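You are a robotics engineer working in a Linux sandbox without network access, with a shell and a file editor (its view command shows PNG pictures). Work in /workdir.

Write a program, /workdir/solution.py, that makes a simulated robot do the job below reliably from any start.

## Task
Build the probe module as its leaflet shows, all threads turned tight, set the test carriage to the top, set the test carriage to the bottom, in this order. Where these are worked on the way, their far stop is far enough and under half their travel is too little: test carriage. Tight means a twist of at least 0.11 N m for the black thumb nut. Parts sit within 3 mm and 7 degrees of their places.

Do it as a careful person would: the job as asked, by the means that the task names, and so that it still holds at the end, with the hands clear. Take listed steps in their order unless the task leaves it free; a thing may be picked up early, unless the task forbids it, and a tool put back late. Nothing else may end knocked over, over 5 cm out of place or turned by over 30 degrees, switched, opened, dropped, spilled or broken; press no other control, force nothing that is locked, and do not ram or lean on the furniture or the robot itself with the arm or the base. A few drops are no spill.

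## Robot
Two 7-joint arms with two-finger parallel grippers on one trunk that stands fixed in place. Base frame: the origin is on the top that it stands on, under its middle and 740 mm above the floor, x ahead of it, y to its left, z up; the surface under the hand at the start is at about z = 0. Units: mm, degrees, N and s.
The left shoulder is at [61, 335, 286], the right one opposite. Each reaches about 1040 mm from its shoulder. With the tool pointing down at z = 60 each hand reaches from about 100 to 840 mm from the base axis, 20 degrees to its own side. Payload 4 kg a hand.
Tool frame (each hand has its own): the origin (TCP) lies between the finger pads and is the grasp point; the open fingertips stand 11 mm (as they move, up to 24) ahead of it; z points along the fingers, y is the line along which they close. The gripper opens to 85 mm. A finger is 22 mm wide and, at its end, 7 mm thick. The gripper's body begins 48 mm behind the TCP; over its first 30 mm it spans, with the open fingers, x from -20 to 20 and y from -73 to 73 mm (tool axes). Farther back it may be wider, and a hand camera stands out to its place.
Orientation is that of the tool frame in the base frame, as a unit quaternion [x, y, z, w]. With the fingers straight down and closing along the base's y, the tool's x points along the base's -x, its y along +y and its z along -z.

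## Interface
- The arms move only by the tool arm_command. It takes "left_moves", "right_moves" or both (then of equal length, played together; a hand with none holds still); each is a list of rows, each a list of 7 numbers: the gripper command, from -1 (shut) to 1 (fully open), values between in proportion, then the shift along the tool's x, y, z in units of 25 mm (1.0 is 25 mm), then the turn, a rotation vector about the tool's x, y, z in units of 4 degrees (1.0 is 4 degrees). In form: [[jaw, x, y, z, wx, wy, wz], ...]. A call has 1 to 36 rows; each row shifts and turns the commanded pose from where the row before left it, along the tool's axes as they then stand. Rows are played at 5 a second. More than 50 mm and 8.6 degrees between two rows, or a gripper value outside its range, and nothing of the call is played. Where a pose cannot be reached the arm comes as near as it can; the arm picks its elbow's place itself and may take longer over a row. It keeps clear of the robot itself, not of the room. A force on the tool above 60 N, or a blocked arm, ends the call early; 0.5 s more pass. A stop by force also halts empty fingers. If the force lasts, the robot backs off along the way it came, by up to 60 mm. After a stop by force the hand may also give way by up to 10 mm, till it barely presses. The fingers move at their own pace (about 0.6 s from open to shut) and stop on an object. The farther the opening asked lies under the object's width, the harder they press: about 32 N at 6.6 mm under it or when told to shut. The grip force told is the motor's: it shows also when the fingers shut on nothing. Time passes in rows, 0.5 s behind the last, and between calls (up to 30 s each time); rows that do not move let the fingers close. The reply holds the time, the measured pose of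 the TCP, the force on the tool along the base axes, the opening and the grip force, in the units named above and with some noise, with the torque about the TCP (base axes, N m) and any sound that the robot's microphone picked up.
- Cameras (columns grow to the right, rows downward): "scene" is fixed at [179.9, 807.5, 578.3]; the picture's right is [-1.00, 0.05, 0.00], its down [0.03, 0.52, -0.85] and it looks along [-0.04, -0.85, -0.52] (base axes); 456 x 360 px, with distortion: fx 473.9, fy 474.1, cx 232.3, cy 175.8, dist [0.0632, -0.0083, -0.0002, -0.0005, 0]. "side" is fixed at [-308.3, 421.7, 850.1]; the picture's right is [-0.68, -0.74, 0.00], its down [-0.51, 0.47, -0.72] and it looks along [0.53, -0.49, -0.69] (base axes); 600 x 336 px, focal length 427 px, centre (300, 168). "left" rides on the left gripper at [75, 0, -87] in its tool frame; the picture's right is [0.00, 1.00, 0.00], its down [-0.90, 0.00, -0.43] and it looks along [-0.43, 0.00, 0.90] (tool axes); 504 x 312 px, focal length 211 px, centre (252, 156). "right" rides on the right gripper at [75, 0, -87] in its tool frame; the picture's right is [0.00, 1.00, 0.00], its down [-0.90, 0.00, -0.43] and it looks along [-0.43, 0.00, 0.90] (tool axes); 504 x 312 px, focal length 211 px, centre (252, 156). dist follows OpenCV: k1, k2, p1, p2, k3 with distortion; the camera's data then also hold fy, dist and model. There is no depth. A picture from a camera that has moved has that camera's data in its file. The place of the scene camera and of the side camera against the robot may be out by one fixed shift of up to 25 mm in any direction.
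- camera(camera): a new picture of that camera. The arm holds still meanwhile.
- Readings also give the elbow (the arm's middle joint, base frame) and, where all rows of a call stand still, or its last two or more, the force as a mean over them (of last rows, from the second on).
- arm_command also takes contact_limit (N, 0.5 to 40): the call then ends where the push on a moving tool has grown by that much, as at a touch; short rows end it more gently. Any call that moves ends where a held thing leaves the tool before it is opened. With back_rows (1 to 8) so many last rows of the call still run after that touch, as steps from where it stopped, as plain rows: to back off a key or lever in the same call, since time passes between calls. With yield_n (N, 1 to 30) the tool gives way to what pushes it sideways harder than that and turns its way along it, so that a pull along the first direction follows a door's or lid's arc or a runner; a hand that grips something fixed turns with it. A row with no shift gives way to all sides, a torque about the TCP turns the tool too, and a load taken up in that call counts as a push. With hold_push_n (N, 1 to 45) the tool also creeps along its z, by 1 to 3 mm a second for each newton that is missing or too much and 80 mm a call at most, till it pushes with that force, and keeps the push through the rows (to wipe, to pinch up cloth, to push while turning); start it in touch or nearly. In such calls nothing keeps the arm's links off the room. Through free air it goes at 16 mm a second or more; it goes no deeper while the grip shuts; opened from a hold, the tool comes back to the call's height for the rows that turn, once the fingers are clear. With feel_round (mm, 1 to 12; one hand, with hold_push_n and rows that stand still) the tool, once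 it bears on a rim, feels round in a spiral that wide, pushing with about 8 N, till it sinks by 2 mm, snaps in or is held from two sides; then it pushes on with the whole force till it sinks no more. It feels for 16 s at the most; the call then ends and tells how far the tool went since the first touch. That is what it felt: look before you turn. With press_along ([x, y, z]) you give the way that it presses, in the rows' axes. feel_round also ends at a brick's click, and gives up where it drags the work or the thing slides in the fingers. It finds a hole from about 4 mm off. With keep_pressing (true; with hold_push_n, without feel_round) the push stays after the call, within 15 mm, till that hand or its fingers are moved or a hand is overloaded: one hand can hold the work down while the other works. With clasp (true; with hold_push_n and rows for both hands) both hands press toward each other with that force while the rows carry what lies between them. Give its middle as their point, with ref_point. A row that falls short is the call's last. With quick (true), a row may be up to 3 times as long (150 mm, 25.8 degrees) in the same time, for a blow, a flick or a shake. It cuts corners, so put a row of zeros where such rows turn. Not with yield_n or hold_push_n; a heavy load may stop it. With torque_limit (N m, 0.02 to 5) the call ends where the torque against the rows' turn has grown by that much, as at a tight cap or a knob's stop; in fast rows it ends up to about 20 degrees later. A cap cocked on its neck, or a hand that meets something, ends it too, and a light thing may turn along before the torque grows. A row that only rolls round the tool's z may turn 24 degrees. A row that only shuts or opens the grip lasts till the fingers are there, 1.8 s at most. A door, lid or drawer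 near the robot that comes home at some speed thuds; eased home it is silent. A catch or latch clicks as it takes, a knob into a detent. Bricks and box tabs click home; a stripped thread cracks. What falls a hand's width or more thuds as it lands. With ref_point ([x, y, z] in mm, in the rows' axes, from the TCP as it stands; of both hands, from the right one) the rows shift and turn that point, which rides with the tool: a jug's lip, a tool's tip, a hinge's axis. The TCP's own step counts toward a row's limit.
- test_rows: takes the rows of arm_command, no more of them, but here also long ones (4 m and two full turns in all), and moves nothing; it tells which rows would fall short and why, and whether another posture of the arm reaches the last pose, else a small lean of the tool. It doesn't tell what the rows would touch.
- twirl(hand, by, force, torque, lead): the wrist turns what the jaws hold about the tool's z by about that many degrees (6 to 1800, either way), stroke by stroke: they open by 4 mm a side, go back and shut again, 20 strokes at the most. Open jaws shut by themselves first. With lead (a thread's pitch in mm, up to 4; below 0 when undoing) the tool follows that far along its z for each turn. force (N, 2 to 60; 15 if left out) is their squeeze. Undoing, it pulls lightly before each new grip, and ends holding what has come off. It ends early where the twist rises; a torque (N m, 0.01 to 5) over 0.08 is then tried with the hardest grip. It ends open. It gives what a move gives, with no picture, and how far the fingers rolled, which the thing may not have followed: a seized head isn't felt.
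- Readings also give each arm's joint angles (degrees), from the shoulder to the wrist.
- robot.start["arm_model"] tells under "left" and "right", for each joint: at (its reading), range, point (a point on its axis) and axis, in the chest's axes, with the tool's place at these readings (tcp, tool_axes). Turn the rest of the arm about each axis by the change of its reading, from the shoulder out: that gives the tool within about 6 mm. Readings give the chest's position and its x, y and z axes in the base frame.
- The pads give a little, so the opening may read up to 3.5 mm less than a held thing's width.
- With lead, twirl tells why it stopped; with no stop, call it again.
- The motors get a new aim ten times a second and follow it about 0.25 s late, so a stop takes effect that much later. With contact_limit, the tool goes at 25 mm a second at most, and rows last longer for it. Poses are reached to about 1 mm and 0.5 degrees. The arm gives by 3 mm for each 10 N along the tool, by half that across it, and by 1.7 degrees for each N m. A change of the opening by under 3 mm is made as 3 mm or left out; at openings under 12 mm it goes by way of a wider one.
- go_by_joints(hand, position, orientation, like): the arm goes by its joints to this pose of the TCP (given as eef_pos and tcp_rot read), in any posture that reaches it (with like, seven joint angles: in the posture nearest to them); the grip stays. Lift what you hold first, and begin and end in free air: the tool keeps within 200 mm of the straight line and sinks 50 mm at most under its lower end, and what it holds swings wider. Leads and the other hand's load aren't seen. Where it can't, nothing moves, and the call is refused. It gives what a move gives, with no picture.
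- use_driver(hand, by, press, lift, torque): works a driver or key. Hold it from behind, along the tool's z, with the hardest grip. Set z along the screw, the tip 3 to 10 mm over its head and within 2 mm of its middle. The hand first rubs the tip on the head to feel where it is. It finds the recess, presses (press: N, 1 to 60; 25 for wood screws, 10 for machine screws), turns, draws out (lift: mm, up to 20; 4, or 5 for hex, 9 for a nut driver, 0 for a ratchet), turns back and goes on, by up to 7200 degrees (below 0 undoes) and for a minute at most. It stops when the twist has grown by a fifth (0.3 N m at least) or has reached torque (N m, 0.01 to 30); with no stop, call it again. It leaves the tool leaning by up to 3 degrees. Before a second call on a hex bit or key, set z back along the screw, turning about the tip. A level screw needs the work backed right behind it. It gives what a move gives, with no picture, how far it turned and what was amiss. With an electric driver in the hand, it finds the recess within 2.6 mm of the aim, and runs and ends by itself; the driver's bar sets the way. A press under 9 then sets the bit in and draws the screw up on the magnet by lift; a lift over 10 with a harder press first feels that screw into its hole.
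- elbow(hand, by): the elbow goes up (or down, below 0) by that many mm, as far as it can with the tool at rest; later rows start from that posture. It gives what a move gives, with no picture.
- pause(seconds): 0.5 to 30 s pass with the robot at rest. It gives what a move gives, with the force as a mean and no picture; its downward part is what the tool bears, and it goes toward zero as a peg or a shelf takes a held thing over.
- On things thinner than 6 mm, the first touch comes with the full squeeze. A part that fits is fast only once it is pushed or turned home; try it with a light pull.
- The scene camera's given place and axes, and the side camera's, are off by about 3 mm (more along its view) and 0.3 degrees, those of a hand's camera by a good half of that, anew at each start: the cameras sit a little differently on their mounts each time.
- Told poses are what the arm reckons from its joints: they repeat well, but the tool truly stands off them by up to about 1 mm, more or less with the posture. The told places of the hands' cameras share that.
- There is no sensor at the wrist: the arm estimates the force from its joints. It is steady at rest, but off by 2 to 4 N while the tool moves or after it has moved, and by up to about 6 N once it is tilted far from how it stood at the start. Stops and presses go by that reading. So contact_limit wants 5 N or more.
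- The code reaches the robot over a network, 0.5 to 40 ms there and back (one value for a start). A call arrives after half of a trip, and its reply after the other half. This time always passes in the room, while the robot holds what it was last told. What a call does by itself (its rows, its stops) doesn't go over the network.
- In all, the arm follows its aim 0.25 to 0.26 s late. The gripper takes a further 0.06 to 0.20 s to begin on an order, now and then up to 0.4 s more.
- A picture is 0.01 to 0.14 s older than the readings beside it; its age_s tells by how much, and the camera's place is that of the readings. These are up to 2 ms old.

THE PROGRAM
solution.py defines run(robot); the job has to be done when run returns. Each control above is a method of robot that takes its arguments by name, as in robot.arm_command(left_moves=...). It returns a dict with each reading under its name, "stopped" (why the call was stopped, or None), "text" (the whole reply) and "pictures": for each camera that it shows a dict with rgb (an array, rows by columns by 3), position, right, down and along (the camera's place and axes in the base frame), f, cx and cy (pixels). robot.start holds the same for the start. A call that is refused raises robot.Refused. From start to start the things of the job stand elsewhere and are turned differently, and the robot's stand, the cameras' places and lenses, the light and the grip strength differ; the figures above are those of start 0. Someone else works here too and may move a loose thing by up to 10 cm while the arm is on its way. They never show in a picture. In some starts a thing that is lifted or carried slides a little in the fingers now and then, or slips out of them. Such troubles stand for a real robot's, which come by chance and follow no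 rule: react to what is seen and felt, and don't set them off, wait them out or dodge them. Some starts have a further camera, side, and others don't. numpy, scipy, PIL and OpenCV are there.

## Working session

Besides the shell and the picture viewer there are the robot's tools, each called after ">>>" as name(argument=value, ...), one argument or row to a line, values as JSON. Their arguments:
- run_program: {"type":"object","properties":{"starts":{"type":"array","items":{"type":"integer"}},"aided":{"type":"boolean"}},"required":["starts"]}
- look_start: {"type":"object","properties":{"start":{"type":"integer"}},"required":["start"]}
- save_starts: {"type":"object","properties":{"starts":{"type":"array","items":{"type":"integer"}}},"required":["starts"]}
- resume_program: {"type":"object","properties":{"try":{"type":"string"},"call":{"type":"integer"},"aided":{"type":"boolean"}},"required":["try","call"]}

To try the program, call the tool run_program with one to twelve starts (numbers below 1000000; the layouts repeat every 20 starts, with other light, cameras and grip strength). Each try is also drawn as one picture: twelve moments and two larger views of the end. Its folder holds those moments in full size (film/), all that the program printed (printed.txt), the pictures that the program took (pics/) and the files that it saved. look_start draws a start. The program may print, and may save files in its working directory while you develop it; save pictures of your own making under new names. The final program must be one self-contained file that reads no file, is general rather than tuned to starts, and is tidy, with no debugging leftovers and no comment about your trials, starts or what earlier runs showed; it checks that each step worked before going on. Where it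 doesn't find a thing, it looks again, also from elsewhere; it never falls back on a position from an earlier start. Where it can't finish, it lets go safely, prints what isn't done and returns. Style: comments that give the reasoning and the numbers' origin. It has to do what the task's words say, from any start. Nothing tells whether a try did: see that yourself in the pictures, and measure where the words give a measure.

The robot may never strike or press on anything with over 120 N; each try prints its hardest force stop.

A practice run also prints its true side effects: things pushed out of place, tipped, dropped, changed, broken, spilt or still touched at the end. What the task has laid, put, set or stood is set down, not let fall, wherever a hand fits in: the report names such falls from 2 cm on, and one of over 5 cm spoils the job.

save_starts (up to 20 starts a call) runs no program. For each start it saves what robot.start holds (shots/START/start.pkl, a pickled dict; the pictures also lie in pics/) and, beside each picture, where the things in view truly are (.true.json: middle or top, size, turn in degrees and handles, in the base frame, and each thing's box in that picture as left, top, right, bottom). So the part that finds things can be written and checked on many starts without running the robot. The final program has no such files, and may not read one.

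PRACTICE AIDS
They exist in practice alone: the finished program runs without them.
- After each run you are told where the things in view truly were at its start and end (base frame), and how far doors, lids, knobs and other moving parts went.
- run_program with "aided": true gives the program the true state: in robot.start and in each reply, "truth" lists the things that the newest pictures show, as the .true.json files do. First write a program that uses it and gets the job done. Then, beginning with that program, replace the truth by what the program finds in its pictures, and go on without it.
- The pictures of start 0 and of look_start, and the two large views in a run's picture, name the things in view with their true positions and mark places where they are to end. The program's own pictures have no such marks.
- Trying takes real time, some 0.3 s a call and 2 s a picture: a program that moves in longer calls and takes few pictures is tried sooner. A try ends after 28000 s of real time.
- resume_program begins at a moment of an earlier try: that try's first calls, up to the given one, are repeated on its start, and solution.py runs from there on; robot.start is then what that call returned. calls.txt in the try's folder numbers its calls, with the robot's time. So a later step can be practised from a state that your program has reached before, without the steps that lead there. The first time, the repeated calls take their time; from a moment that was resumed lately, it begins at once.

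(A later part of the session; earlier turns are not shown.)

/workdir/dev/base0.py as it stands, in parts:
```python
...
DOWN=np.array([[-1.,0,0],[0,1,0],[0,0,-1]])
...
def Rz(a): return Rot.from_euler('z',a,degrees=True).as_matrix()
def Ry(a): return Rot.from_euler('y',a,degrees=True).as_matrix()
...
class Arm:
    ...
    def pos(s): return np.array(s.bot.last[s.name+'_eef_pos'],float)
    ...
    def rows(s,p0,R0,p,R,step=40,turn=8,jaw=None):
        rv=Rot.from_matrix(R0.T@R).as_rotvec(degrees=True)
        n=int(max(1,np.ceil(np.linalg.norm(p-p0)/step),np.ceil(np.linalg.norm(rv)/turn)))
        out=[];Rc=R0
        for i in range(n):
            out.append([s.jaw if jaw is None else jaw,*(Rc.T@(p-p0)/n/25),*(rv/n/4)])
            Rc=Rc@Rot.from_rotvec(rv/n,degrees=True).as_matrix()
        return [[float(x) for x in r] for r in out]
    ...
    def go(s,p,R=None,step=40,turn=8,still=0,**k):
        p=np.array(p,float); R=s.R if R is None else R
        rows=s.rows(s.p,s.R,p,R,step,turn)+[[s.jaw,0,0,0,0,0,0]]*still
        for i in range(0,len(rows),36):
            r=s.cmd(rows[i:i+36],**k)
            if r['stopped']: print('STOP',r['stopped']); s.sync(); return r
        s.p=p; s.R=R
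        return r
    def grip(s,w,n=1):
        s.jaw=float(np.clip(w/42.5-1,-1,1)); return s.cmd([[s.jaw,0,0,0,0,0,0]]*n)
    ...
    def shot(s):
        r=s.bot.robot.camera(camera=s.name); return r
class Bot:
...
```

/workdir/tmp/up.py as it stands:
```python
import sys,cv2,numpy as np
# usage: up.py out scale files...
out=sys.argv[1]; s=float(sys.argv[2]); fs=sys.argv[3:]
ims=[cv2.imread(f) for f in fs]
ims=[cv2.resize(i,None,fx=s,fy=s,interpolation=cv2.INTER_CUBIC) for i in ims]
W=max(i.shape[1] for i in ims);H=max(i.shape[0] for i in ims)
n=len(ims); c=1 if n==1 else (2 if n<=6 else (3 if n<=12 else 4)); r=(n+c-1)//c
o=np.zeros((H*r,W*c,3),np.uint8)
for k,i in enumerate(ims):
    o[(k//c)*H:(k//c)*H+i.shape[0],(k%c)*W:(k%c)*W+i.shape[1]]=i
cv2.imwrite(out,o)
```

View /workdir/tmp/c.png

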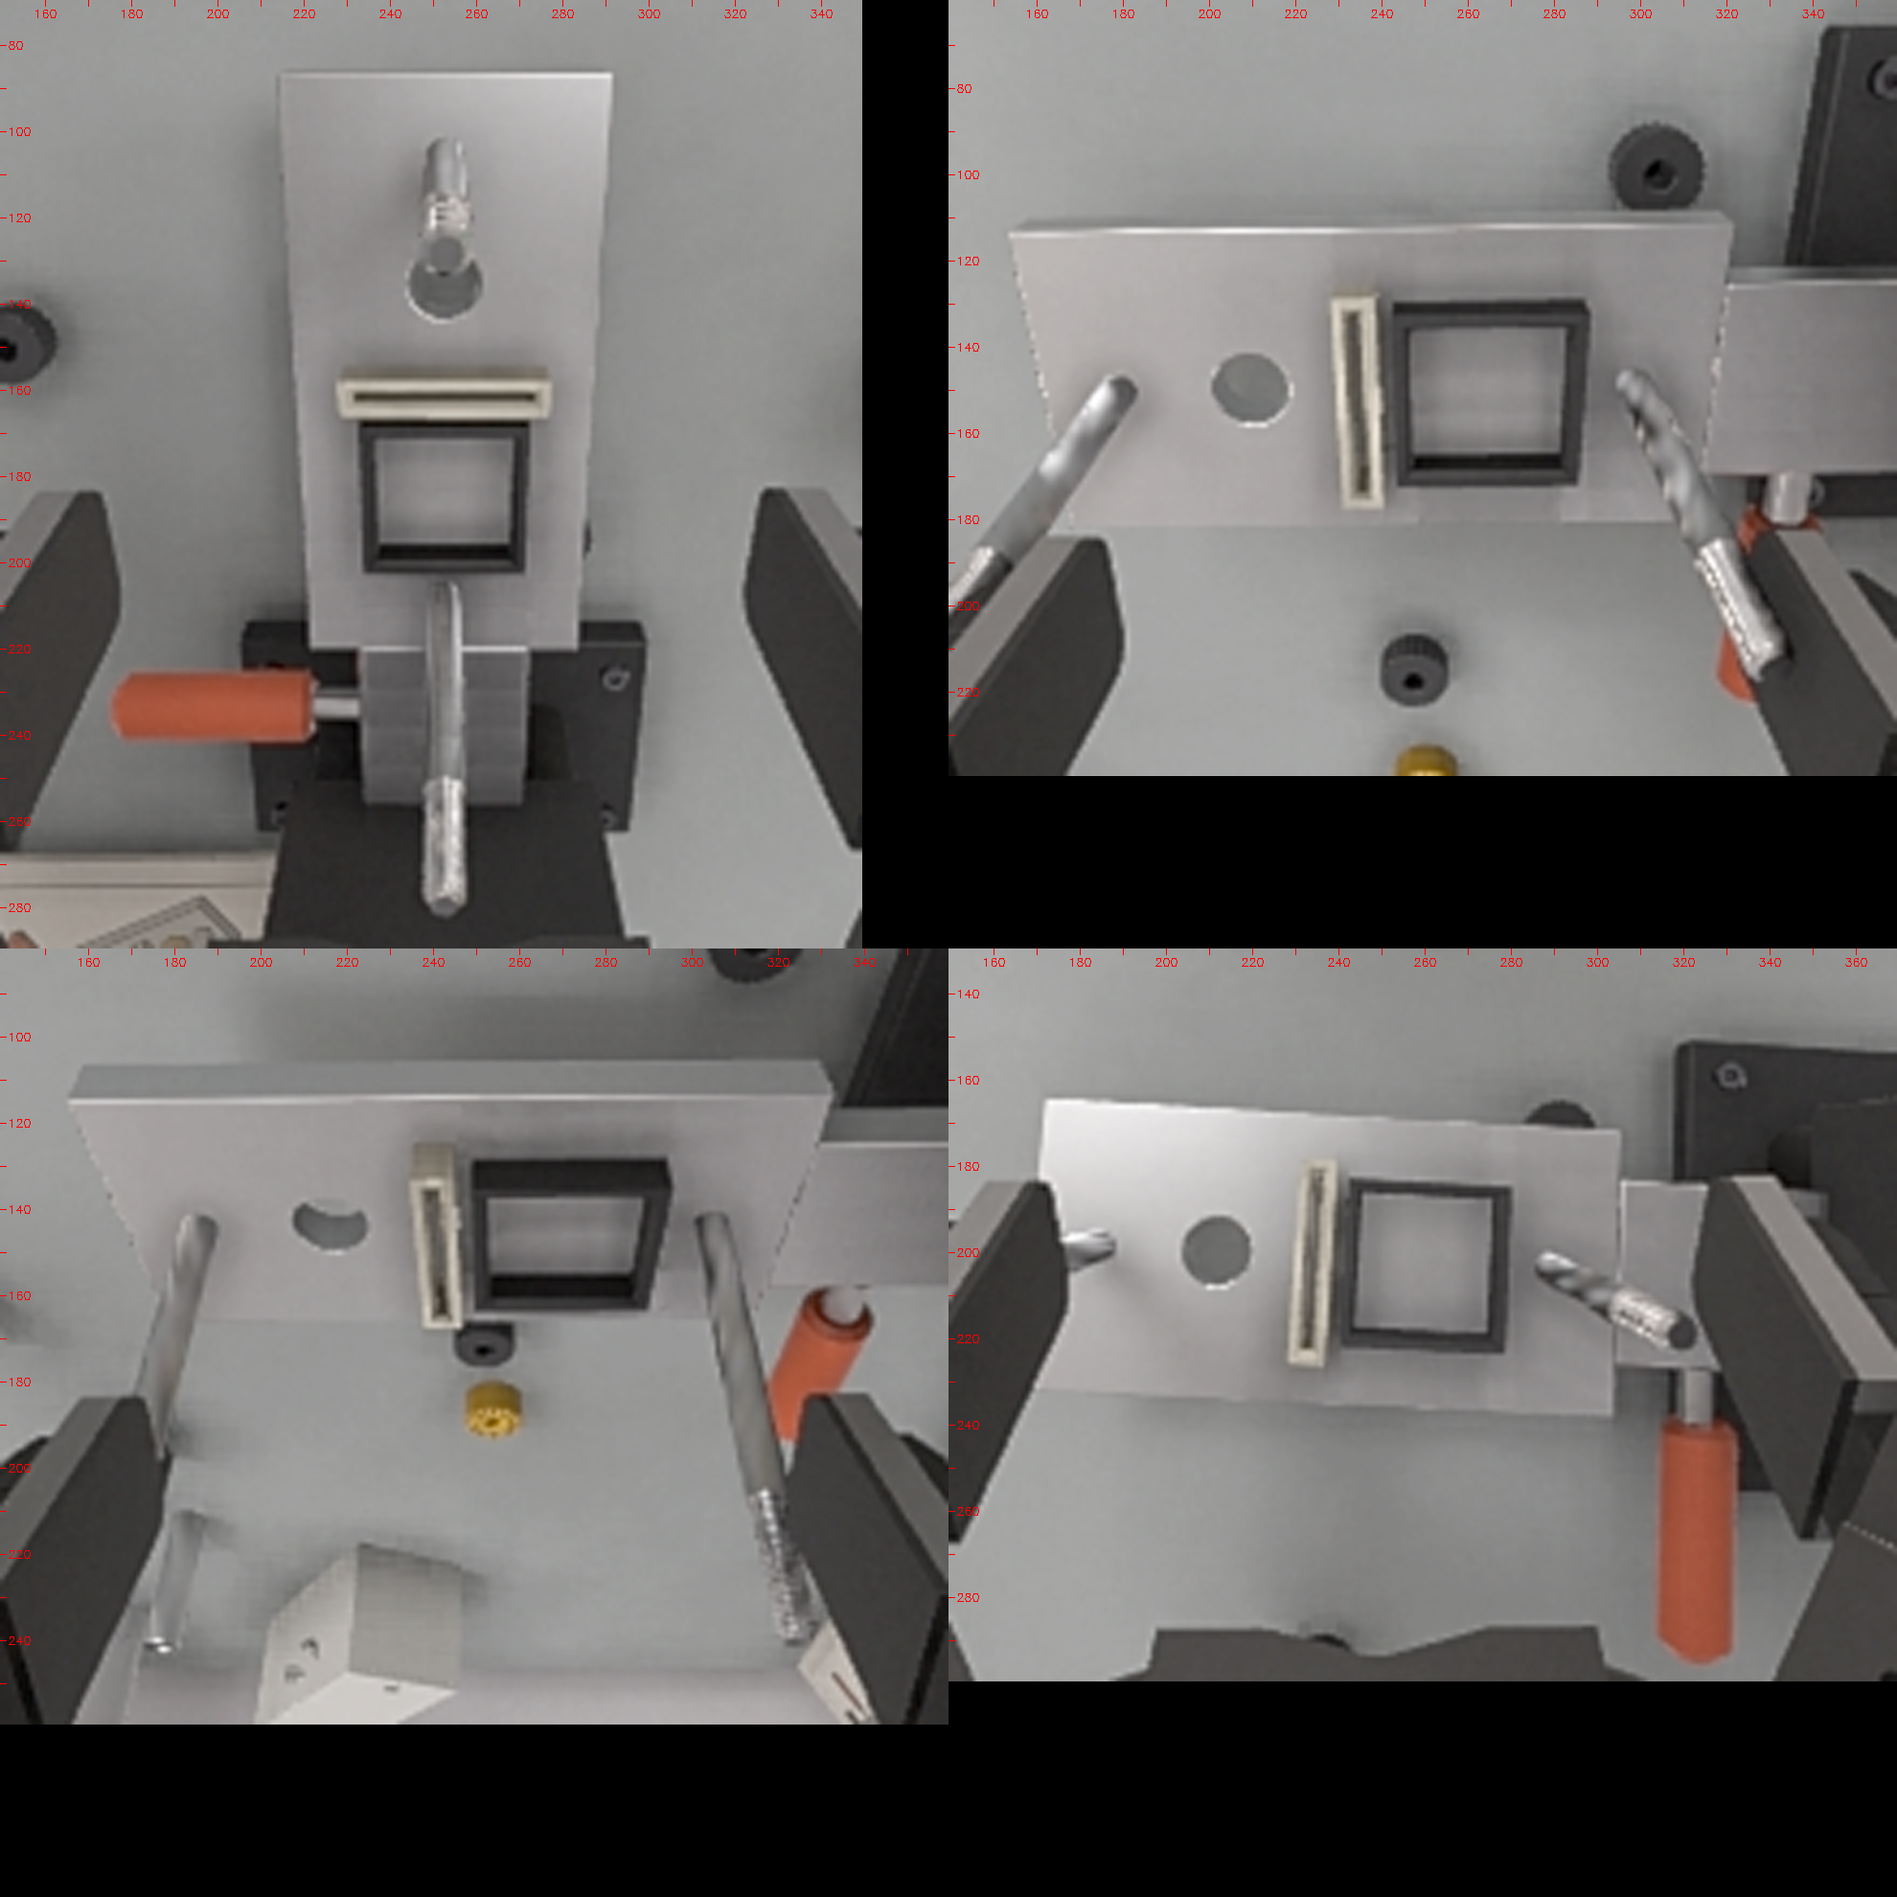

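```bash
cd /workdir; cat > tmp/geo.py <<'E'
import json,numpy as np,cv2
def cam(f):
    c=json.load(open(f.replace('.png','')+'.json'))
    c={k:(np.array(v,float) if isinstance(v,list) else v) for k,v in c.items()}
    c['R']=np.array([c['right'],c['down'],c['along']]); return c
def ray(c,u,v):
    d=c['R'].T@np.array([(u-c['cx'])/c['f'],(v-c['cy'])/c['f'],1]); return c['position'],d/np.linalg.norm(d)
def tri(obs):
    A=np.zeros((3,3));b=np.zeros(3)
    for c,u,v in obs:
        o,d=ray(c,u+.5,v+.5); M=np.eye(3)-np.outer(d,d); A+=M;b+=M@o
    p=np.linalg.solve(A,b)
    return p.round(1),[round(float(np.linalg.norm(np.cross(p-ray(c,u+.5,v+.5)[0],ray(c,u+.5,v+.5)[1]))),1) for c,u,v in obs]
def onz(c,u,v,z):
    o,d=ray(c,u+.5,v+.5); return (o+d*(z-o[2])/d[2]).round(1)
def proj(c,P):
    q=(np.array(P,float)-c['position'])@c['R'].T
    return np.stack([q[...,0]/q[...,2]*c['f']+c['cx']-.5,q[...,1]/q[...,2]*c['f']+c['cy']-.5],-1)
E
cat > tmp/t1.py <<'E'
from geo import *
P='../runs/003_start0/pics/'
a,b,c,d=[cam(P+n+'_left') for n in('005','012','015','010')]
print('corner -x+y',tri([(b,154,113.5),(c,155.5,115),(d,172,164.5)]),onz(a,291.5,86.5,56))
print('corner +x+y',tri([(b,321,111.5),(c,333,113),(d,305,171.5)]),onz(a,283.5,220,56))
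print('corner -x-y',onz(a,214.5,86.5,56),onz(a,221,220,56))
print('hole',tri([(b,210,149.5),(c,216,143.5),(d,211.5,199.5)]),onz(a,252.5,135.5,56))
print('stud2 top',tri([(b,328,213),(d,319,218.5)]),tri([(a,252.5,279),(d,319,218.5)]))
print('pocket c',tri([(b,242.5,132.5),(c,249,135),(d,242.5,182.5)]),tri([(b,288,132),(c,295,134.5),(d,280,184.5)]),tri([(b,244,172),(c,250,163),(d,240,221.5)]),tri([(b,285.5,172),(c,290,163),(d,278.5,223)]))
print('slot c',tri([(b,228,129),(c,234.5,132),(d,230.5,178.5)]),tri([(b,239,129),(c,246,132),(d,239.5,178.5)]),tri([(b,231,177.5),(c,237.5,167.5),(d,228,226)]),tri([(b,240.5,177.5),(c,246.5,167.5),(d,236.5,226.5)]))
print('under', tri([(b,157.5,110),(c,158.5,106.5)]))
E
cd tmp; python3 t1.py; cd ..
cat > dev/e3.py <<'E'
def st(a,tag=''):
    r=a.bot.last
    print(tag,a.name,'tcp',a.pos(),'err',(a.pos()-a.p).round(1),'elb',r[a.name+'_elbow'],r[a.name+'_joint angles'])
def run(robot):
    b=Bot(robot); a=b.L; r=b.R
    a.go([300,112,420]); r.go([330,-196,420])
    # left camera looks level toward -y at the right hand
    R=Rz(-90)@Ry(-50)@DOWN
    a.go([300,150,450],R); st(a)
    r.go([300,-120,350]); st(r)
    a.shot()
    r.grip(0,3); a.shot()
    r.go(r.p,Rz(90)@DOWN); st(r); a.shot()
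    r.grip(20,3); a.shot()
    r.grip(50,3); a.shot()
    r.grip(85,3); a.shot()
    r.go([300,-120,400],Rz(90)@DOWN); st(r); a.shot()
    r.go([300,-120,400],DOWN); st(r); a.shot()
    r.go([300,-120,300],DOWN); st(r); a.shot()
    r.go([330,-250,380],DOWN)
    a.go([300,200,400],DOWN); st(a)
    t=robot.test_rows(left_moves=a.rows(a.p,a.R,np.array([100,200,20.]),DOWN)); print(t)
    t=robot.test_rows(left_moves=[[1,0,-10,0,0,0,0],[1,0,0,10,0,0,0]]); print({k:v for k,v in t.items() if k!='pictures'})
    for p,yaw in [((300,200,200),0),((250,53,200),0),((250,53,200),45),((250,53,200),90),((250,53,200),0),((250,53,200),-45),((250,53,200),-90),((250,53,200),-135),((250,53,200),0),((300,200,200),0),((300,300,350),0)]:
        a.go(p,Rz(yaw)@DOWN); st(a,yaw)
    a=r
    for p,yaw in [((330,-250,200),0),((250,53,200),0),((250,53,200),45),((250,53,200),90),((250,53,200),135),((250,53,200),0),((250,53,200),-45),((250,53,200),-90),((250,53,200),0),((330,-250,200),0),((330,-330,100),0),((330,-330,100),-90),((330,-330,100),0),((330,-300,100),90),((330,-250,200),0),((180,-100,100),0)]:
        a.go(p,Rz(yaw)@DOWN); st(a,yaw)
    x=robot.elbow(hand='right',by=100); b.last=x; print(x['text'][:200]); st(a)
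E
cat dev/base0.py dev/e3.py > solution.py
```

```text
corner -x+y (array([232.5,  88.3,  60.7]), [1.9, 1.4, 0.8]) [228.5  83.9  56. ]
corner +x+y (array([355.9,  89.1,  60.7]), [1.0, 1.1, 0.7]) [354.6  84.6  56. ]
corner -x-y [228.6  23.8  56. ] [355.   22.5  56. ]
hole (array([271.,  59.,  61.]), [1.8, 1.0, 0.9]) [268.1  53.6  56. ]
stud2 top (array([342.8,  57.4, 130.9]), [0.9, 0.9]) (array([345.3,  55.4, 127.9]), [1.6, 1.6])
pocket c (array([297.9,  75.8,  68.6]), [1.4, 0.6, 0.8]) (array([331.1,  75.9,  68.4]), [1.2, 0.6, 0.7]) (array([298. ,  42.3,  68.2]), [1.7, 0.9, 1.0]) (array([331.4,  42.7,  68.7]), [1.4, 0.9, 0.8])
slot c (array([287.4,  78.6,  68.4]), [1.3, 0.6, 0.9]) (array([295.5,  79. ,  68.9]), [1.1, 0.5, 0.9]) (array([287.6,  38.5,  70.1]), [1.8, 1.0, 0.9]) (array([295.2,  38.4,  70. ]), [1.8, 0.9, 1.0])
under (array([233.8,  90.8,  55.2]), [1.0, 1.0])
```

>>> run_program(
  starts=[0],
)

```text
start 0: the program ran to its end; ended at 79 s after 53 calls; force stops 0; side effects: none; picture: runs/004_start0/film.png
truly, at the start (base frame, mm): brass guide bush middle [92.0, 116.0, 10.0], turned -79.0 degrees; red probe plunger middle [244.0, 233.0, 28.0], turned -174.0 degrees; blue coil spring middle [250.0, 306.0, 17.0], turned 58.0 degrees; green sensor board middle [382.0, 229.0, 20.0], turned -67.0 degrees; small square motor middle [163.0, -124.0, 21.0], turned 91.0 degrees; spacer tube middle [135.0, -43.0, 29.0], turned -44.0 degrees; spacer tube middle [163.0, -208.0, 29.0], turned 21.0 degrees; white module cover middle [230.0, -303.0, 30.0], turned 149.0 degrees; yellow encoder wheel middle [302.0, -105.0, 6.0], turned 110.0 degrees; black thumb nut middle [355.0, 86.0, 7.0], turned 80.0 degrees; black thumb nut middle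 [300.0, -56.0, 7.0], turned -7.0 degrees; test carriage middle [365.0, 53.0, 63.0], slid to 0.0 (shut 0.0, open 150.0); probe module leaflet middle [584.0, -199.0, 133.0], turned -89.0 degrees; wooden parts holder middle [341.0, 212.0, 12.0], turned -67.0 degrees; purple motor driver middle [355.0, 355.0, 13.0], turned -90.0 degrees; yellow fuse module middle [285.0, 355.0, 14.0], turned -90.0 degrees
truly, at the end (base frame, mm): brass guide bush middle [92.0, 116.0, 10.0], turned -79.0 degrees; red probe plunger middle [244.0, 233.0, 28.0], turned -174.0 degrees; blue coil spring middle [250.0, 306.0, 17.0], turned 58.0 degrees; green sensor board middle [382.0, 229.0, 20.0], turned -67.0 degrees; small square motor middle [163.0, -124.0, 21.0], turned 91.0 degrees; spacer tube middle [135.0, -43.0, 29.0], turned -44.0 degrees; spacer tube middle [163.0, -208.0, 29.0], turned 21.0 degrees; white module cover middle [230.0, -303.0, 30.0], turned 149.0 degrees; yellow encoder wheel middle [302.0, -105.0, 6.0], turned 110.0 degrees; black thumb nut middle [355.0, 86.0, 7.0], turned 80.0 degrees; black thumb nut middle [300.0, -56.0, 7.0], turned -7.0 degrees; test carriage middle [365.0, 53.0, 63.0], slid to 0.0 (shut 0.0, open 150.0); white safety link middle [215.0, 355.0, 14.0], turned -90.0 degrees; yellow fuse module middle [285.0, 355.0, 14.0], turned -90.0 degrees; grey terminal block middle [215.0, 420.0, 13.0], turned -90.0 degrees; red fuse module middle [285.0, 420.0, 14.0], turned -90.0 degrees
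truly, parts that move: test carriage slides from 0 (shut) to 150 (open) mm: 0 at the start, 0 to 0 on the way, 0 at the end
0.  -0.3] elb [85.0, -277.1, 703.0] [-131.5, -7.1, -139.4, 122.7, -6.1, 52.2, 175.6]
0 right tcp [249.9  53.5 200.2] err [-0.1  0.5  0.2] elb [70.0, -150.1, 666.2] [-98.6, -24.8, -150.2, 98.6, -14.1, 60.4, 133.2]
45 right tcp [251.   53.9 200.2] err [1.  0.9 0.2] elb [89.1, -162.0, 670.9] [-105.7, -23.4, -160.2, 98.8, -9.3, 59.3, 173.8]
90 right tcp [249.5  54.4 200.1] err [-0.5  1.4  0.1] elb [114.0, -178.2, 674.7] [-116.0, -22.4, -175.4, 99.3, -1.7, 58.2, 175.7]
135 right tcp [248.6  54.6 200. ] err [-1.4  1.6  0. ] elb [112.9, -175.9, 674.0] [-115.2, -22.5, -175.2, 99.1, -1.0, 58.5, 175.2]
0 right tcp [248.   54.  199.9] err [-2.   1.  -0.1] elb [25.9, -122.0, 650.0] [-85.1, -29.4, -130.2, 98.4, -24.1, 63.6, 62.2]
-45 right tcp [248.4  54.5 200.7] err [-1.6  1.5  0.7] elb [-0.9, -98.0, 632.0] [-78.8, -33.9, -118.4, 97.9, -31.4, 67.4, 23.7]
-90 right tcp [247.7  54.6 199.9] err [-2.3  1.6 -0.1] elb [-28.0, -68.9, 604.9] [-74.2, -39.9, -106.9, 97.9, -39.4, 72.6, -14.2]
0 right tcp [247.7  54.6 199.8] err [-2.3  1.6 -0.2] elb [24.2, -120.0, 648.9] [-84.4, -29.7, -129.8, 98.2, -23.9, 63.6, 61.9]
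0 right tcp [ 17.8 -52.6 197.7] err [-312.2  197.4   -2.3] elb [-10.9, -298.0, 700.0] [-35.9, -9.7, -124.9, 122.4, -8.8, 52.7, 16.1]
0 right tcp [ 18.3 -52.2 197.7] err [-311.7  277.8   97.7] elb [-11.0, -297.1, 700.1] [-36.2, -9.8, -124.9, 122.3, -8.9, 52.8, 16.5]
-90 right tcp [ 18.3 -52.3 197.5] err [-311.7  277.7   97.5] elb [-15.9, -297.1, 699.0] [-33.8, -10.4, -121.5, 122.4, -10.3, 53.0, -8.6]
0 right tcp [ 18.4 -52.5 197.3] err [-311.6  277.5   97.3] elb [-10.0, -297.2, 700.0] [-36.5, -9.7, -125.3, 122.4, -8.8, 52.7, 16.8]
90 right tcp [ 18.3 -52.  197.3] err [-311.7  248.    97.3] elb [-10.9, -297.2, 700.0] [-36.7, -9.8, -125.4, 122.4, -8.8, 52.8, 17.4]
0 right tcp [ 26.3 -99.9 298.1] err [-303.7  150.1   98.1] elb [119.9, -384.0, 699.0] [-30.5, 11.4, -135.0, 115.4, 9.1, 73.2, -96.7]
STOP stopped in row 3 (right hand): the arm was blocked (forearm on something outside); the commanded pose is now the measured one
0 right tcp [  44.6 -101.   285.2] err [0. 0. 0.] elb [112.0, -382.3, 700.2] [-32.3, 10.5, -132.2, 117.1, 9.3, 71.5, -91.8]
time: 79.0
left_eef_pos: [169.1, 293.0, 348.7]
left_tcp_rot: [-0.262, 0.965, -0.004, -0.002]
left_wrist_force: [0.8, -0.3, -1.6]
left_moment: [0.22, 0.13, -0.25]
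left_gripper_width: 85.2
left_gripper_
 right tcp [  44.6 -101.1  285.2] err [ 0.  -0.1  0. ] elb [113.0, -382.0, 700.1] [-32.3, 10.6, -132.3, 117.1, 9.3, 71.4, -91.8]
```

```bash
cd /workdir; cat runs/004_start0/printed.txt | cut -c1-900 | head -16; python3 tmp/up.py tmp/a.png 1.3 $(ls runs/004_start0/pics/*.png | grep -v 000_); ls runs/004_start0/pics/*.png | xargs -n1 basename | tr '\n' ' '
```

```text
 left tcp [300.3 150.1 449.7] err [ 0.3  0.1 -0.3] elb [331.0, 616.0, 432.9] [132.5, -69.9, 27.5, 109.2, 40.9, 82.2, 175.1]
 right tcp [ 299.2 -119.5  349.3] err [-0.8  0.5 -0.7] elb [80.0, -338.9, 706.0] [-4.7, 3.5, -48.1, 96.4, 2.6, 81.4, 136.1]
STOP stopped in row 9 (right hand): the arm was blocked (upper arm on something outside); the commanded pose is now the measured one
 right tcp [ 297.9 -106.5  352.2] err [0. 0. 0.] elb [159.0, -386.9, 691.1] [-24.4, 16.5, -86.5, 94.9, 17.8, 84.2, 173.4]
STOP stopped in row 3 (right hand): the arm was blocked (upper arm on something outside); the commanded pose is now the measured one
 right tcp [296.7 -95.2 360.1] err [0. 0. 0.] elb [178.9, -387.0, 686.0] [-20.5, 19.0, -88.0, 92.8, 20.7, 86.6, 173.5]
 right tcp [ 300.5 -120.1  400.8] err [ 0.5 -0.1  0.8] elb [104.0, -365.0, 702.9] [-27.8, 8.5, -78.4, 87.1, 8.5, 91.3, 129.4]
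 right tcp [ 299.7 -119.4  300.6] err [-0.3  0.6  0.6] elb [137.1, -372.0, 698.0] [-22.0, 12.8, -74.7, 103.4, 13.0, 73.9, 123.8]
STOP stopped in row 4 (right hand): the arm was blocked (upper arm on something outside); the commanded pose is now the measured one
 left tcp [299.6 199.9 400.2] err [-0.4 -0.1  0.2] elb [159.1, 478.1, 666.9] [121.0, -25.7, 58.9, 96.1, 21.8, 97.3, 117.9]
{'stopped': None, 'text': 'left hand would fall short: row 8, 9, 10, 11 (row 8: joint 4 at its end (1 is at the shoulder); short by 19.0 mm and 0.0 degrees; no clear posture reaches the last pose from here; it does with the tool turned by [0.0, 30.0, 0.0] degrees about the base axes)', 'left hand would fall short': 'row 8, 9, 10, 11 (row 8: joint 4 at its end (1 is at the shoulder); short by 19.0 mm and 0.0 degrees; no clear posture reaches the last pose from here; it does with the tool turned by [0.0, 30.0, 0.0] degrees about the base axes)', 'pictures': {}}
{'stopped': None, 'text': 'every row is in reach', 'every row is in reach': ''}
0 left tcp [298.5 199.2 200.3] err [-1.5 -0.8  0.3] elb [204.0, 458.7, 660.1] [135.0, -28.2, 84.4, 126.4, 32.3, 61.0, 111.3]
0 left tcp [250.   51.  200.6] err [ 0.  -2.   0.6] elb [274.8, 334.2, 647.9] [175.7, -31.5, 98.2, 116.7, 35.2, 63.1, 86.1]
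45 left tcp [249.2  51.8 200.4] err [-0.8 -1.2  0.4] elb [276.0, 335.0, 647.1] [175.4, -31.6, 97.6, 117.0, 35.6, 63.2, 40.6]
90 left tcp [249.9  52.  199.9] err [-0.1 -1.  -0.1] elb [272.0, 334.0, 649.2] [175.5, -31.1, 98.5, 116.8, 34.8, 62.8, -3.7]
000_left.png 000_right.png 000_scene.png 000_side.png 006_left.png 008_left.png 011_left.png 013_left.png 015_left.png 017_left.png 020_left.png 022_left.png 024_left.png 
```

View /workdir/tmp/a.png

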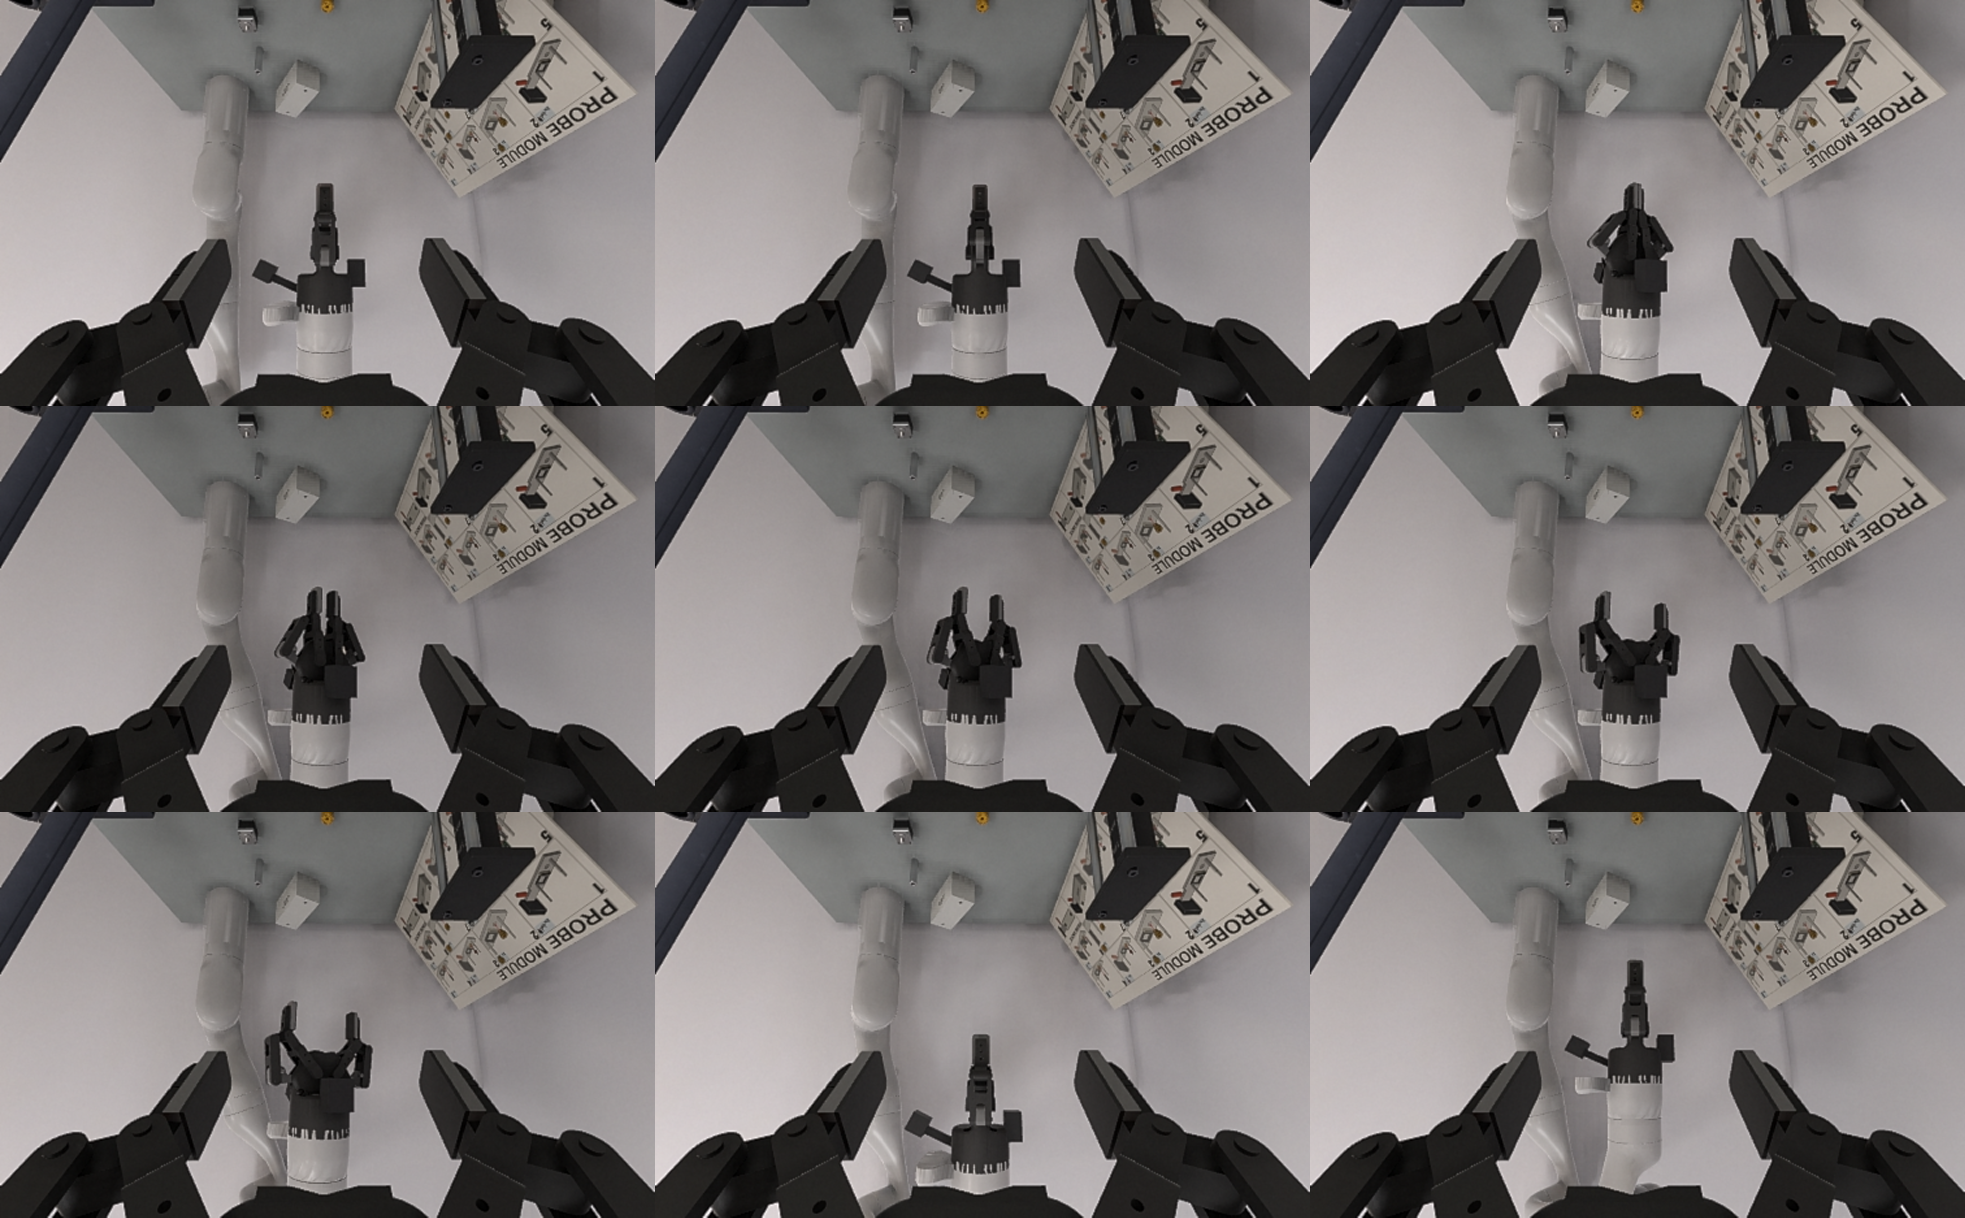

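```bash
cd /workdir; cat > tmp/rect.py <<'E'
from geo import *
def rect(f,o,ex,ey,xr,yr,s=3):
    c=cam(f); im=cv2.imread(f+'.png'); im=(255*(im/255.)**0.6).astype(np.uint8)
    X,Y=np.meshgrid(np.arange(xr[0],xr[1],1/s),np.arange(yr[1],yr[0],-1/s))
    P=np.array(o)+X[...,None]*np.array(ex)+Y[...,None]*np.array(ey)
    uv=proj(c,P).astype(np.float32); r=cv2.remap(im,uv[...,0],uv[...,1],cv2.INTER_CUBIC)
    ov=r.copy()
    for x in range(int(np.ceil(xr[0]/20))*20,xr[1],20):
        u=int((x-xr[0])*s); cv2.line(ov,(u,0),(u,r.shape[0]),(0,0,255),1); cv2.putText(r,str(x),(u-10,12),0,.4,(0,0,200)); cv2.putText(ov,str(x),(u-10,12),0,.4,(0,0,200))
    for y in range(int(np.ceil(yr[0]/20))*20,yr[1],20):
        v=int((yr[1]-y)*s); cv2.line(ov,(0,v),(r.shape[1],v),(0,0,255),1); cv2.putText(r,str(y),(0,v),0,.4,(0,0,200));cv2.putText(ov,str(y),(0,v),0,.4,(0,0,200))
    return cv2.addWeighted(r,.7,ov,.3,0)
E
cat > tmp/t2.py <<'E'
from rect import *
P='../runs/004_start0/pics/'
a=rect(P+'008_left',[299.2,-119.5,349.3],[-1,0,0],[0,0,1],(-80,130),(-40,270))
b=rect('../runs/003_start0/pics/017_left',[0,53,0],[1,0,0],[0,0,1],(200,510),(-10,300))
c=rect(P+'015_left',[297.9,-106.5,352.2],[-1,0,0],[0,0,1],(-80,80),(-40,270))
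cv2.imwrite('a.png',np.hstack([a,c,b]))
E
cd tmp; python3 t2.py
```

```text
(no output)
```

View /workdir/tmp/a.png

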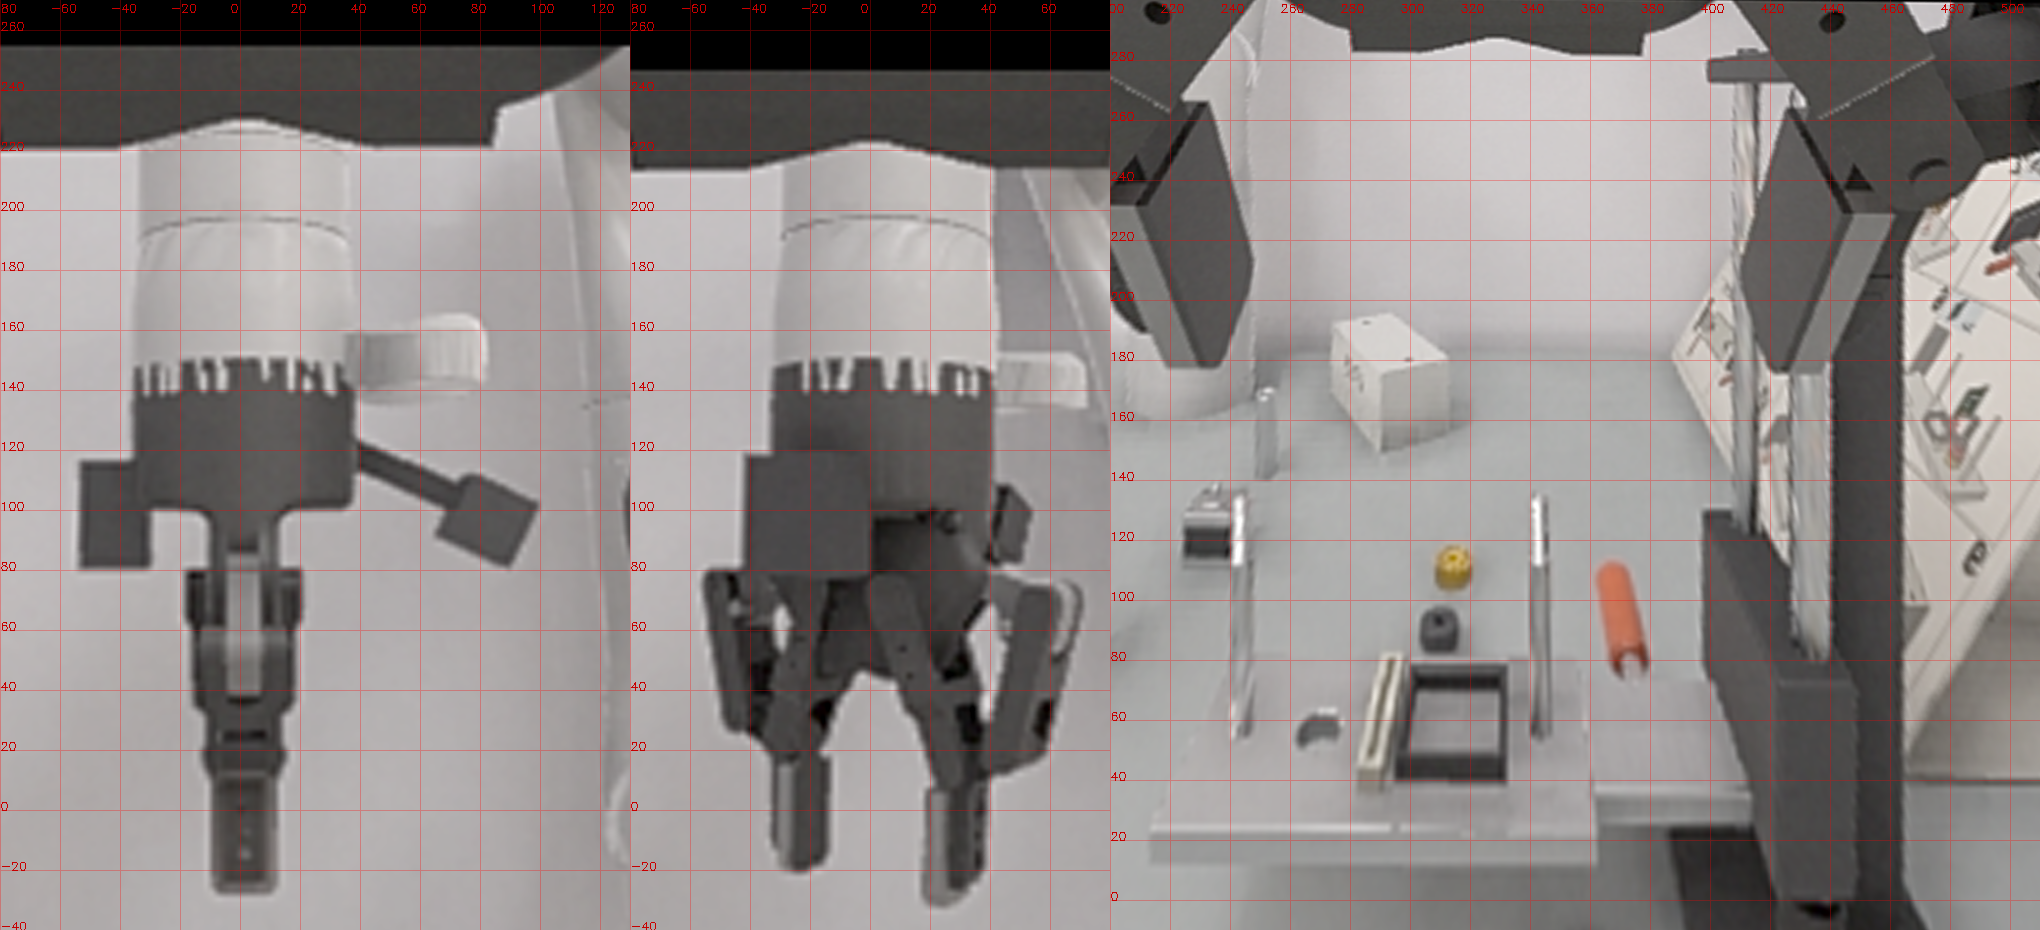

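```bash
cd /workdir; cat > dev/kin.py <<'E'
import numpy as np
import cv2
from scipy.spatial.transform import Rotation

UP = np.array([0.0, 0.0, 1.0])
FINGERS_DOWN = np.diag([-1.0, 1.0, -1.0])


def unit(v):
    v = np.asarray(v, float)
    return v / np.maximum(np.linalg.norm(v, axis=-1, keepdims=True), 1e-9)


def turn(axis, degrees):
    """Rotation matrices about unit axes; both may be arrays."""
    return Rotation.from_rotvec(np.asarray(axis, float) * np.radians(degrees)[..., None]).as_matrix()


def yawed(degrees):
    return turn(UP, np.asarray(degrees, float))


def hand_pose(yaw, pitch=0.0, roll=0.0):
    return yawed(yaw) @ turn([0, 1, 0], np.asarray(-pitch, float)) @ turn([1, 0, 0], np.asarray(roll, float)) @ FINGERS_DOWN


def wrap(degrees, period=360.0):
    return (degrees + period / 2) % period - period / 2


class Chain:
    """Kinematics of one arm, from the model that the robot tells at the start."""

    def __init__(self, model, chest):
        self.at = np.array(model["at"], float)
        self.range = np.array(model["range"], float)
        self.points = np.array(model["point"], float) + chest
        self.axes = unit(model["axis"])
        self.tcp = np.array(model["tcp"], float) + chest
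        self.tool = Rotation.from_matrix(np.array(model["tool_axes"], float).T).as_matrix()
        self.shoulder = self.points[1]
        self.upper = np.linalg.norm(self.points[3] - self.points[1])
        self.fore = np.linalg.norm(self.points[5] - self.points[3])
        self.hand = np.linalg.norm(self.tcp - self.points[5])
        self.sense = -np.sign(self.axes[0, 2])

    def forward(self, q):
        q = np.atleast_2d(q)
        R = np.broadcast_to(np.eye(3), (len(q), 3, 3))
        t = np.zeros((len(q), 3))
        points, axes = [], []
        for j in range(7):
            points.append(R @ self.points[j] + t)
            axes.append(R @ self.axes[j])
            R = R @ turn(self.axes[j], q[:, j] - self.at[j])
            t = points[-1] - R @ self.points[j]
        return R @ self.tcp + t, R @ self.tool, np.stack(points, 1), np.stack(axes, 1)

    def settle(self, q, p, R, rounds=4):
        q = np.array(np.atleast_2d(q), float)
        for i in range(rounds + 1):
            tcp, tool, points, axes = self.forward(q)
            error = np.hstack([p - tcp, 300 * Rotation.from_matrix(R @ tool.transpose(0, 2, 1)).as_rotvec()])
            if i < rounds:
                J = np.concatenate([np.cross(axes, tcp[:, None] - points), 300 * axes], 2)
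                step = J @ np.linalg.solve(J.transpose(0, 2, 1) @ J + 25 * np.eye(6), error[..., None])
                q += np.clip(np.degrees(step[..., 0]), -15, 15)
        return q, np.linalg.norm(error, axis=1)

    def postures(self, p, R, swivel):
        z = R[:, :, 2]
        reach = p - self.hand * z - self.shoulder
        d = np.linalg.norm(reach, axis=1, keepdims=True)
        n = reach / d
        along = np.clip((d ** 2 + self.upper ** 2 - self.fore ** 2) / (2 * d), -self.upper, self.upper - 1)
        up = unit(UP - n * n[:, 2:])
        s = np.radians(swivel)[:, None]
        elbow = n * along + np.sqrt(self.upper ** 2 - along ** 2) * (np.cos(s) * up + np.sin(s) * np.cross(n, up))
        u, f = unit(elbow), unit(reach - elbow)
        a2, a4, a6 = unit(np.cross(UP, u)), unit(np.cross(u, f)), unit(np.cross(f, z))

        def between(a, b, about):
            return np.degrees(np.arctan2((np.cross(a, b) * about).sum(-1), (a * b).sum(-1)))

        k = self.sense
        q = np.stack([between(np.array([0.0, 1, 0]), a2, -k * UP), between(UP, u, a2), between(a2, a4, k * u),
                      between(u, f, a4), between(a4, a6, k * f), between(f, z, a6),
                      wrap(between(a6, R[:, :, 1], k * z) + 180)], 1)
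        return self.settle(q, p, R)
E
cat > tmp/t3.py <<'E'
import sys; sys.path.insert(0,'../dev')
from kin import *
import pickle
d=pickle.load(open('../shots/0/start.pkl','rb'))
L=Chain(d['arm_model']['left'],np.array(d['chest position']));R=Chain(d['arm_model']['right'],np.array(d['chest position']))
np.set_printoptions(precision=1,suppress=True,linewidth=150)
print(L.upper,L.fore,L.hand)
for ch,q,p in [(L,[135.0,-28.2,84.4,126.4,32.3,61.0,111.3],[298.5,199.2,200.3]),(L,[-25.4,64.7,-93.1,103.9,51.4,94.9,122.0],[377.3,222.9,161.4]),(R,[35.2,32.7,-15.6,125.8,31.1,22.5,102.8],[313.5,-81.5,46]),(R,[-74.2,-39.9,-106.9,97.9,-39.4,72.6,-14.2],[247.7,54.6,199.9])]:
    t,r,pts,ax=ch.forward(np.array(q)); print(t[0]-p,pts[0,3])
for ch in (L,R):
  for yaw in (0,90,-90):
    sw=np.array([-40,-20,0,20,40.])
    q,e=ch.postures(np.tile([250,53,200.],(5,1)),np.tile(hand_pose(yaw),(5,1,1)),sw)
    print(yaw); print(np.c_[q,e,ch.forward(q)[2][:,3]][[0,2,4]])
# min-norm prediction
q=np.array(d['right_joint angles']); p0=np.array(d['right_eef_pos'])
for a,b in [(p0,[330,-196,420]),([330,-196,420],[300,-120,350])]:
    for t in np.linspace(0,1,10): q,e=R.settle(q,np.array(a)*(1-t)+np.array(b)*t,hand_pose(0))
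print(q,'real [-4.7, 3.5, -48.1, 96.4, 2.6, 81.4, 136.1]')
import cv2
ims=[cv2.imread(f'../shots/{s}/pics/000_right.png')[170:312,120:390] for s in range(12)]
ims=[cv2.resize((255*(i/255.)**.6).astype(np.uint8),None,fx=2.3,fy=2.3,interpolation=cv2.INTER_CUBIC) for i in ims]
cv2.imwrite('a.png',np.vstack([np.hstack(ims[i:i+3]) for i in range(0,12,3)]))
E
cd tmp; python3 t3.py
```

```text
420.7940232465285 314.4544959131607 309.50006462034867
[ 0.5 -0.1  0.2] [204.6 458.8 659.7]
[ 0.4 -0.7  0.4] [396.  502.9 471.4]
[ 0.1 -0.1 -0.3] [ 247.9 -204.3  640.9]
[0.1 0.5 0.3] [-27.8 -69.5 604.8]
0
[[  0.8  34.3 -80.6 113.8  37.7  65.4  82.6   0.  292.3 337.4 636.8]
 [ 55.5  11.6   0.3 115.3  -0.1  53.1 124.8   0.  112.2 263.5 698.1]
 [115.4  30.3  85.9 117.  -33.7  64.9 165.7   0.  -23.  128.5 646.1]]
90
[[  0.8  34.3 -80.6 113.7  37.7  65.4  -7.4   0.  292.3 337.3 636.8]
 [ 55.6  11.6   0.3 115.3  -0.1  53.1  34.7   0.  112.2 263.5 698.1]
 [115.4  30.3  85.9 117.  -33.7  64.9  75.7   0.  -23.  128.5 646. ]]
-90
[[   0.8   34.4  -80.6  113.7   37.8   65.4  172.6    0.   292.4  337.4  636.8]
 [  55.5   11.6    0.3  115.3   -0.1   53.1 -145.2    0.   112.2  263.4  698.1]
 [ 115.3   30.3   85.9  117.   -33.7   64.9 -104.3    0.   -22.9  128.4  646. ]]
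0
[[ 107.6   35.7   69.7  101.   -35.8   69.3  152.2    0.    -6.4  -88.3  624.1]
 [  63.5   22.4    0.    99.4   -0.    58.2  116.6    0.   136.5 -189.   674.9]
 [  22.7   39.2  -67.1   97.9   38.4   69.5   80.4    0.   304.5 -237.7  615.8]]
90
[[ 107.6   35.7   69.7  101.   -35.8   69.3 -117.8    0.    -6.4  -88.3  624.1]
 [  63.5   22.4    0.    99.4   -0.    58.2 -153.4    0.   136.4 -189.   674.9]
 [  22.7   39.2  -67.1   97.9   38.4   69.5  170.4    0.   304.5 -237.8  615.9]]
-90
[[ 107.5   35.7   69.7  101.   -35.8   69.3   62.2    0.    -6.4  -88.3  624.1]
 [  63.4   22.4    0.    99.4   -0.    58.2   26.6    0.   136.5 -189.   674.9]
 [  22.7   39.2  -67.1   97.9   38.4   69.5   -9.6    0.   304.5 -237.8  615.9]]
[[ -5.5   3.5 -48.9  96.3   2.6  81.4 136.3]] real [-4.7, 3.5, -48.1, 96.4, 2.6, 81.4, 136.1]
```

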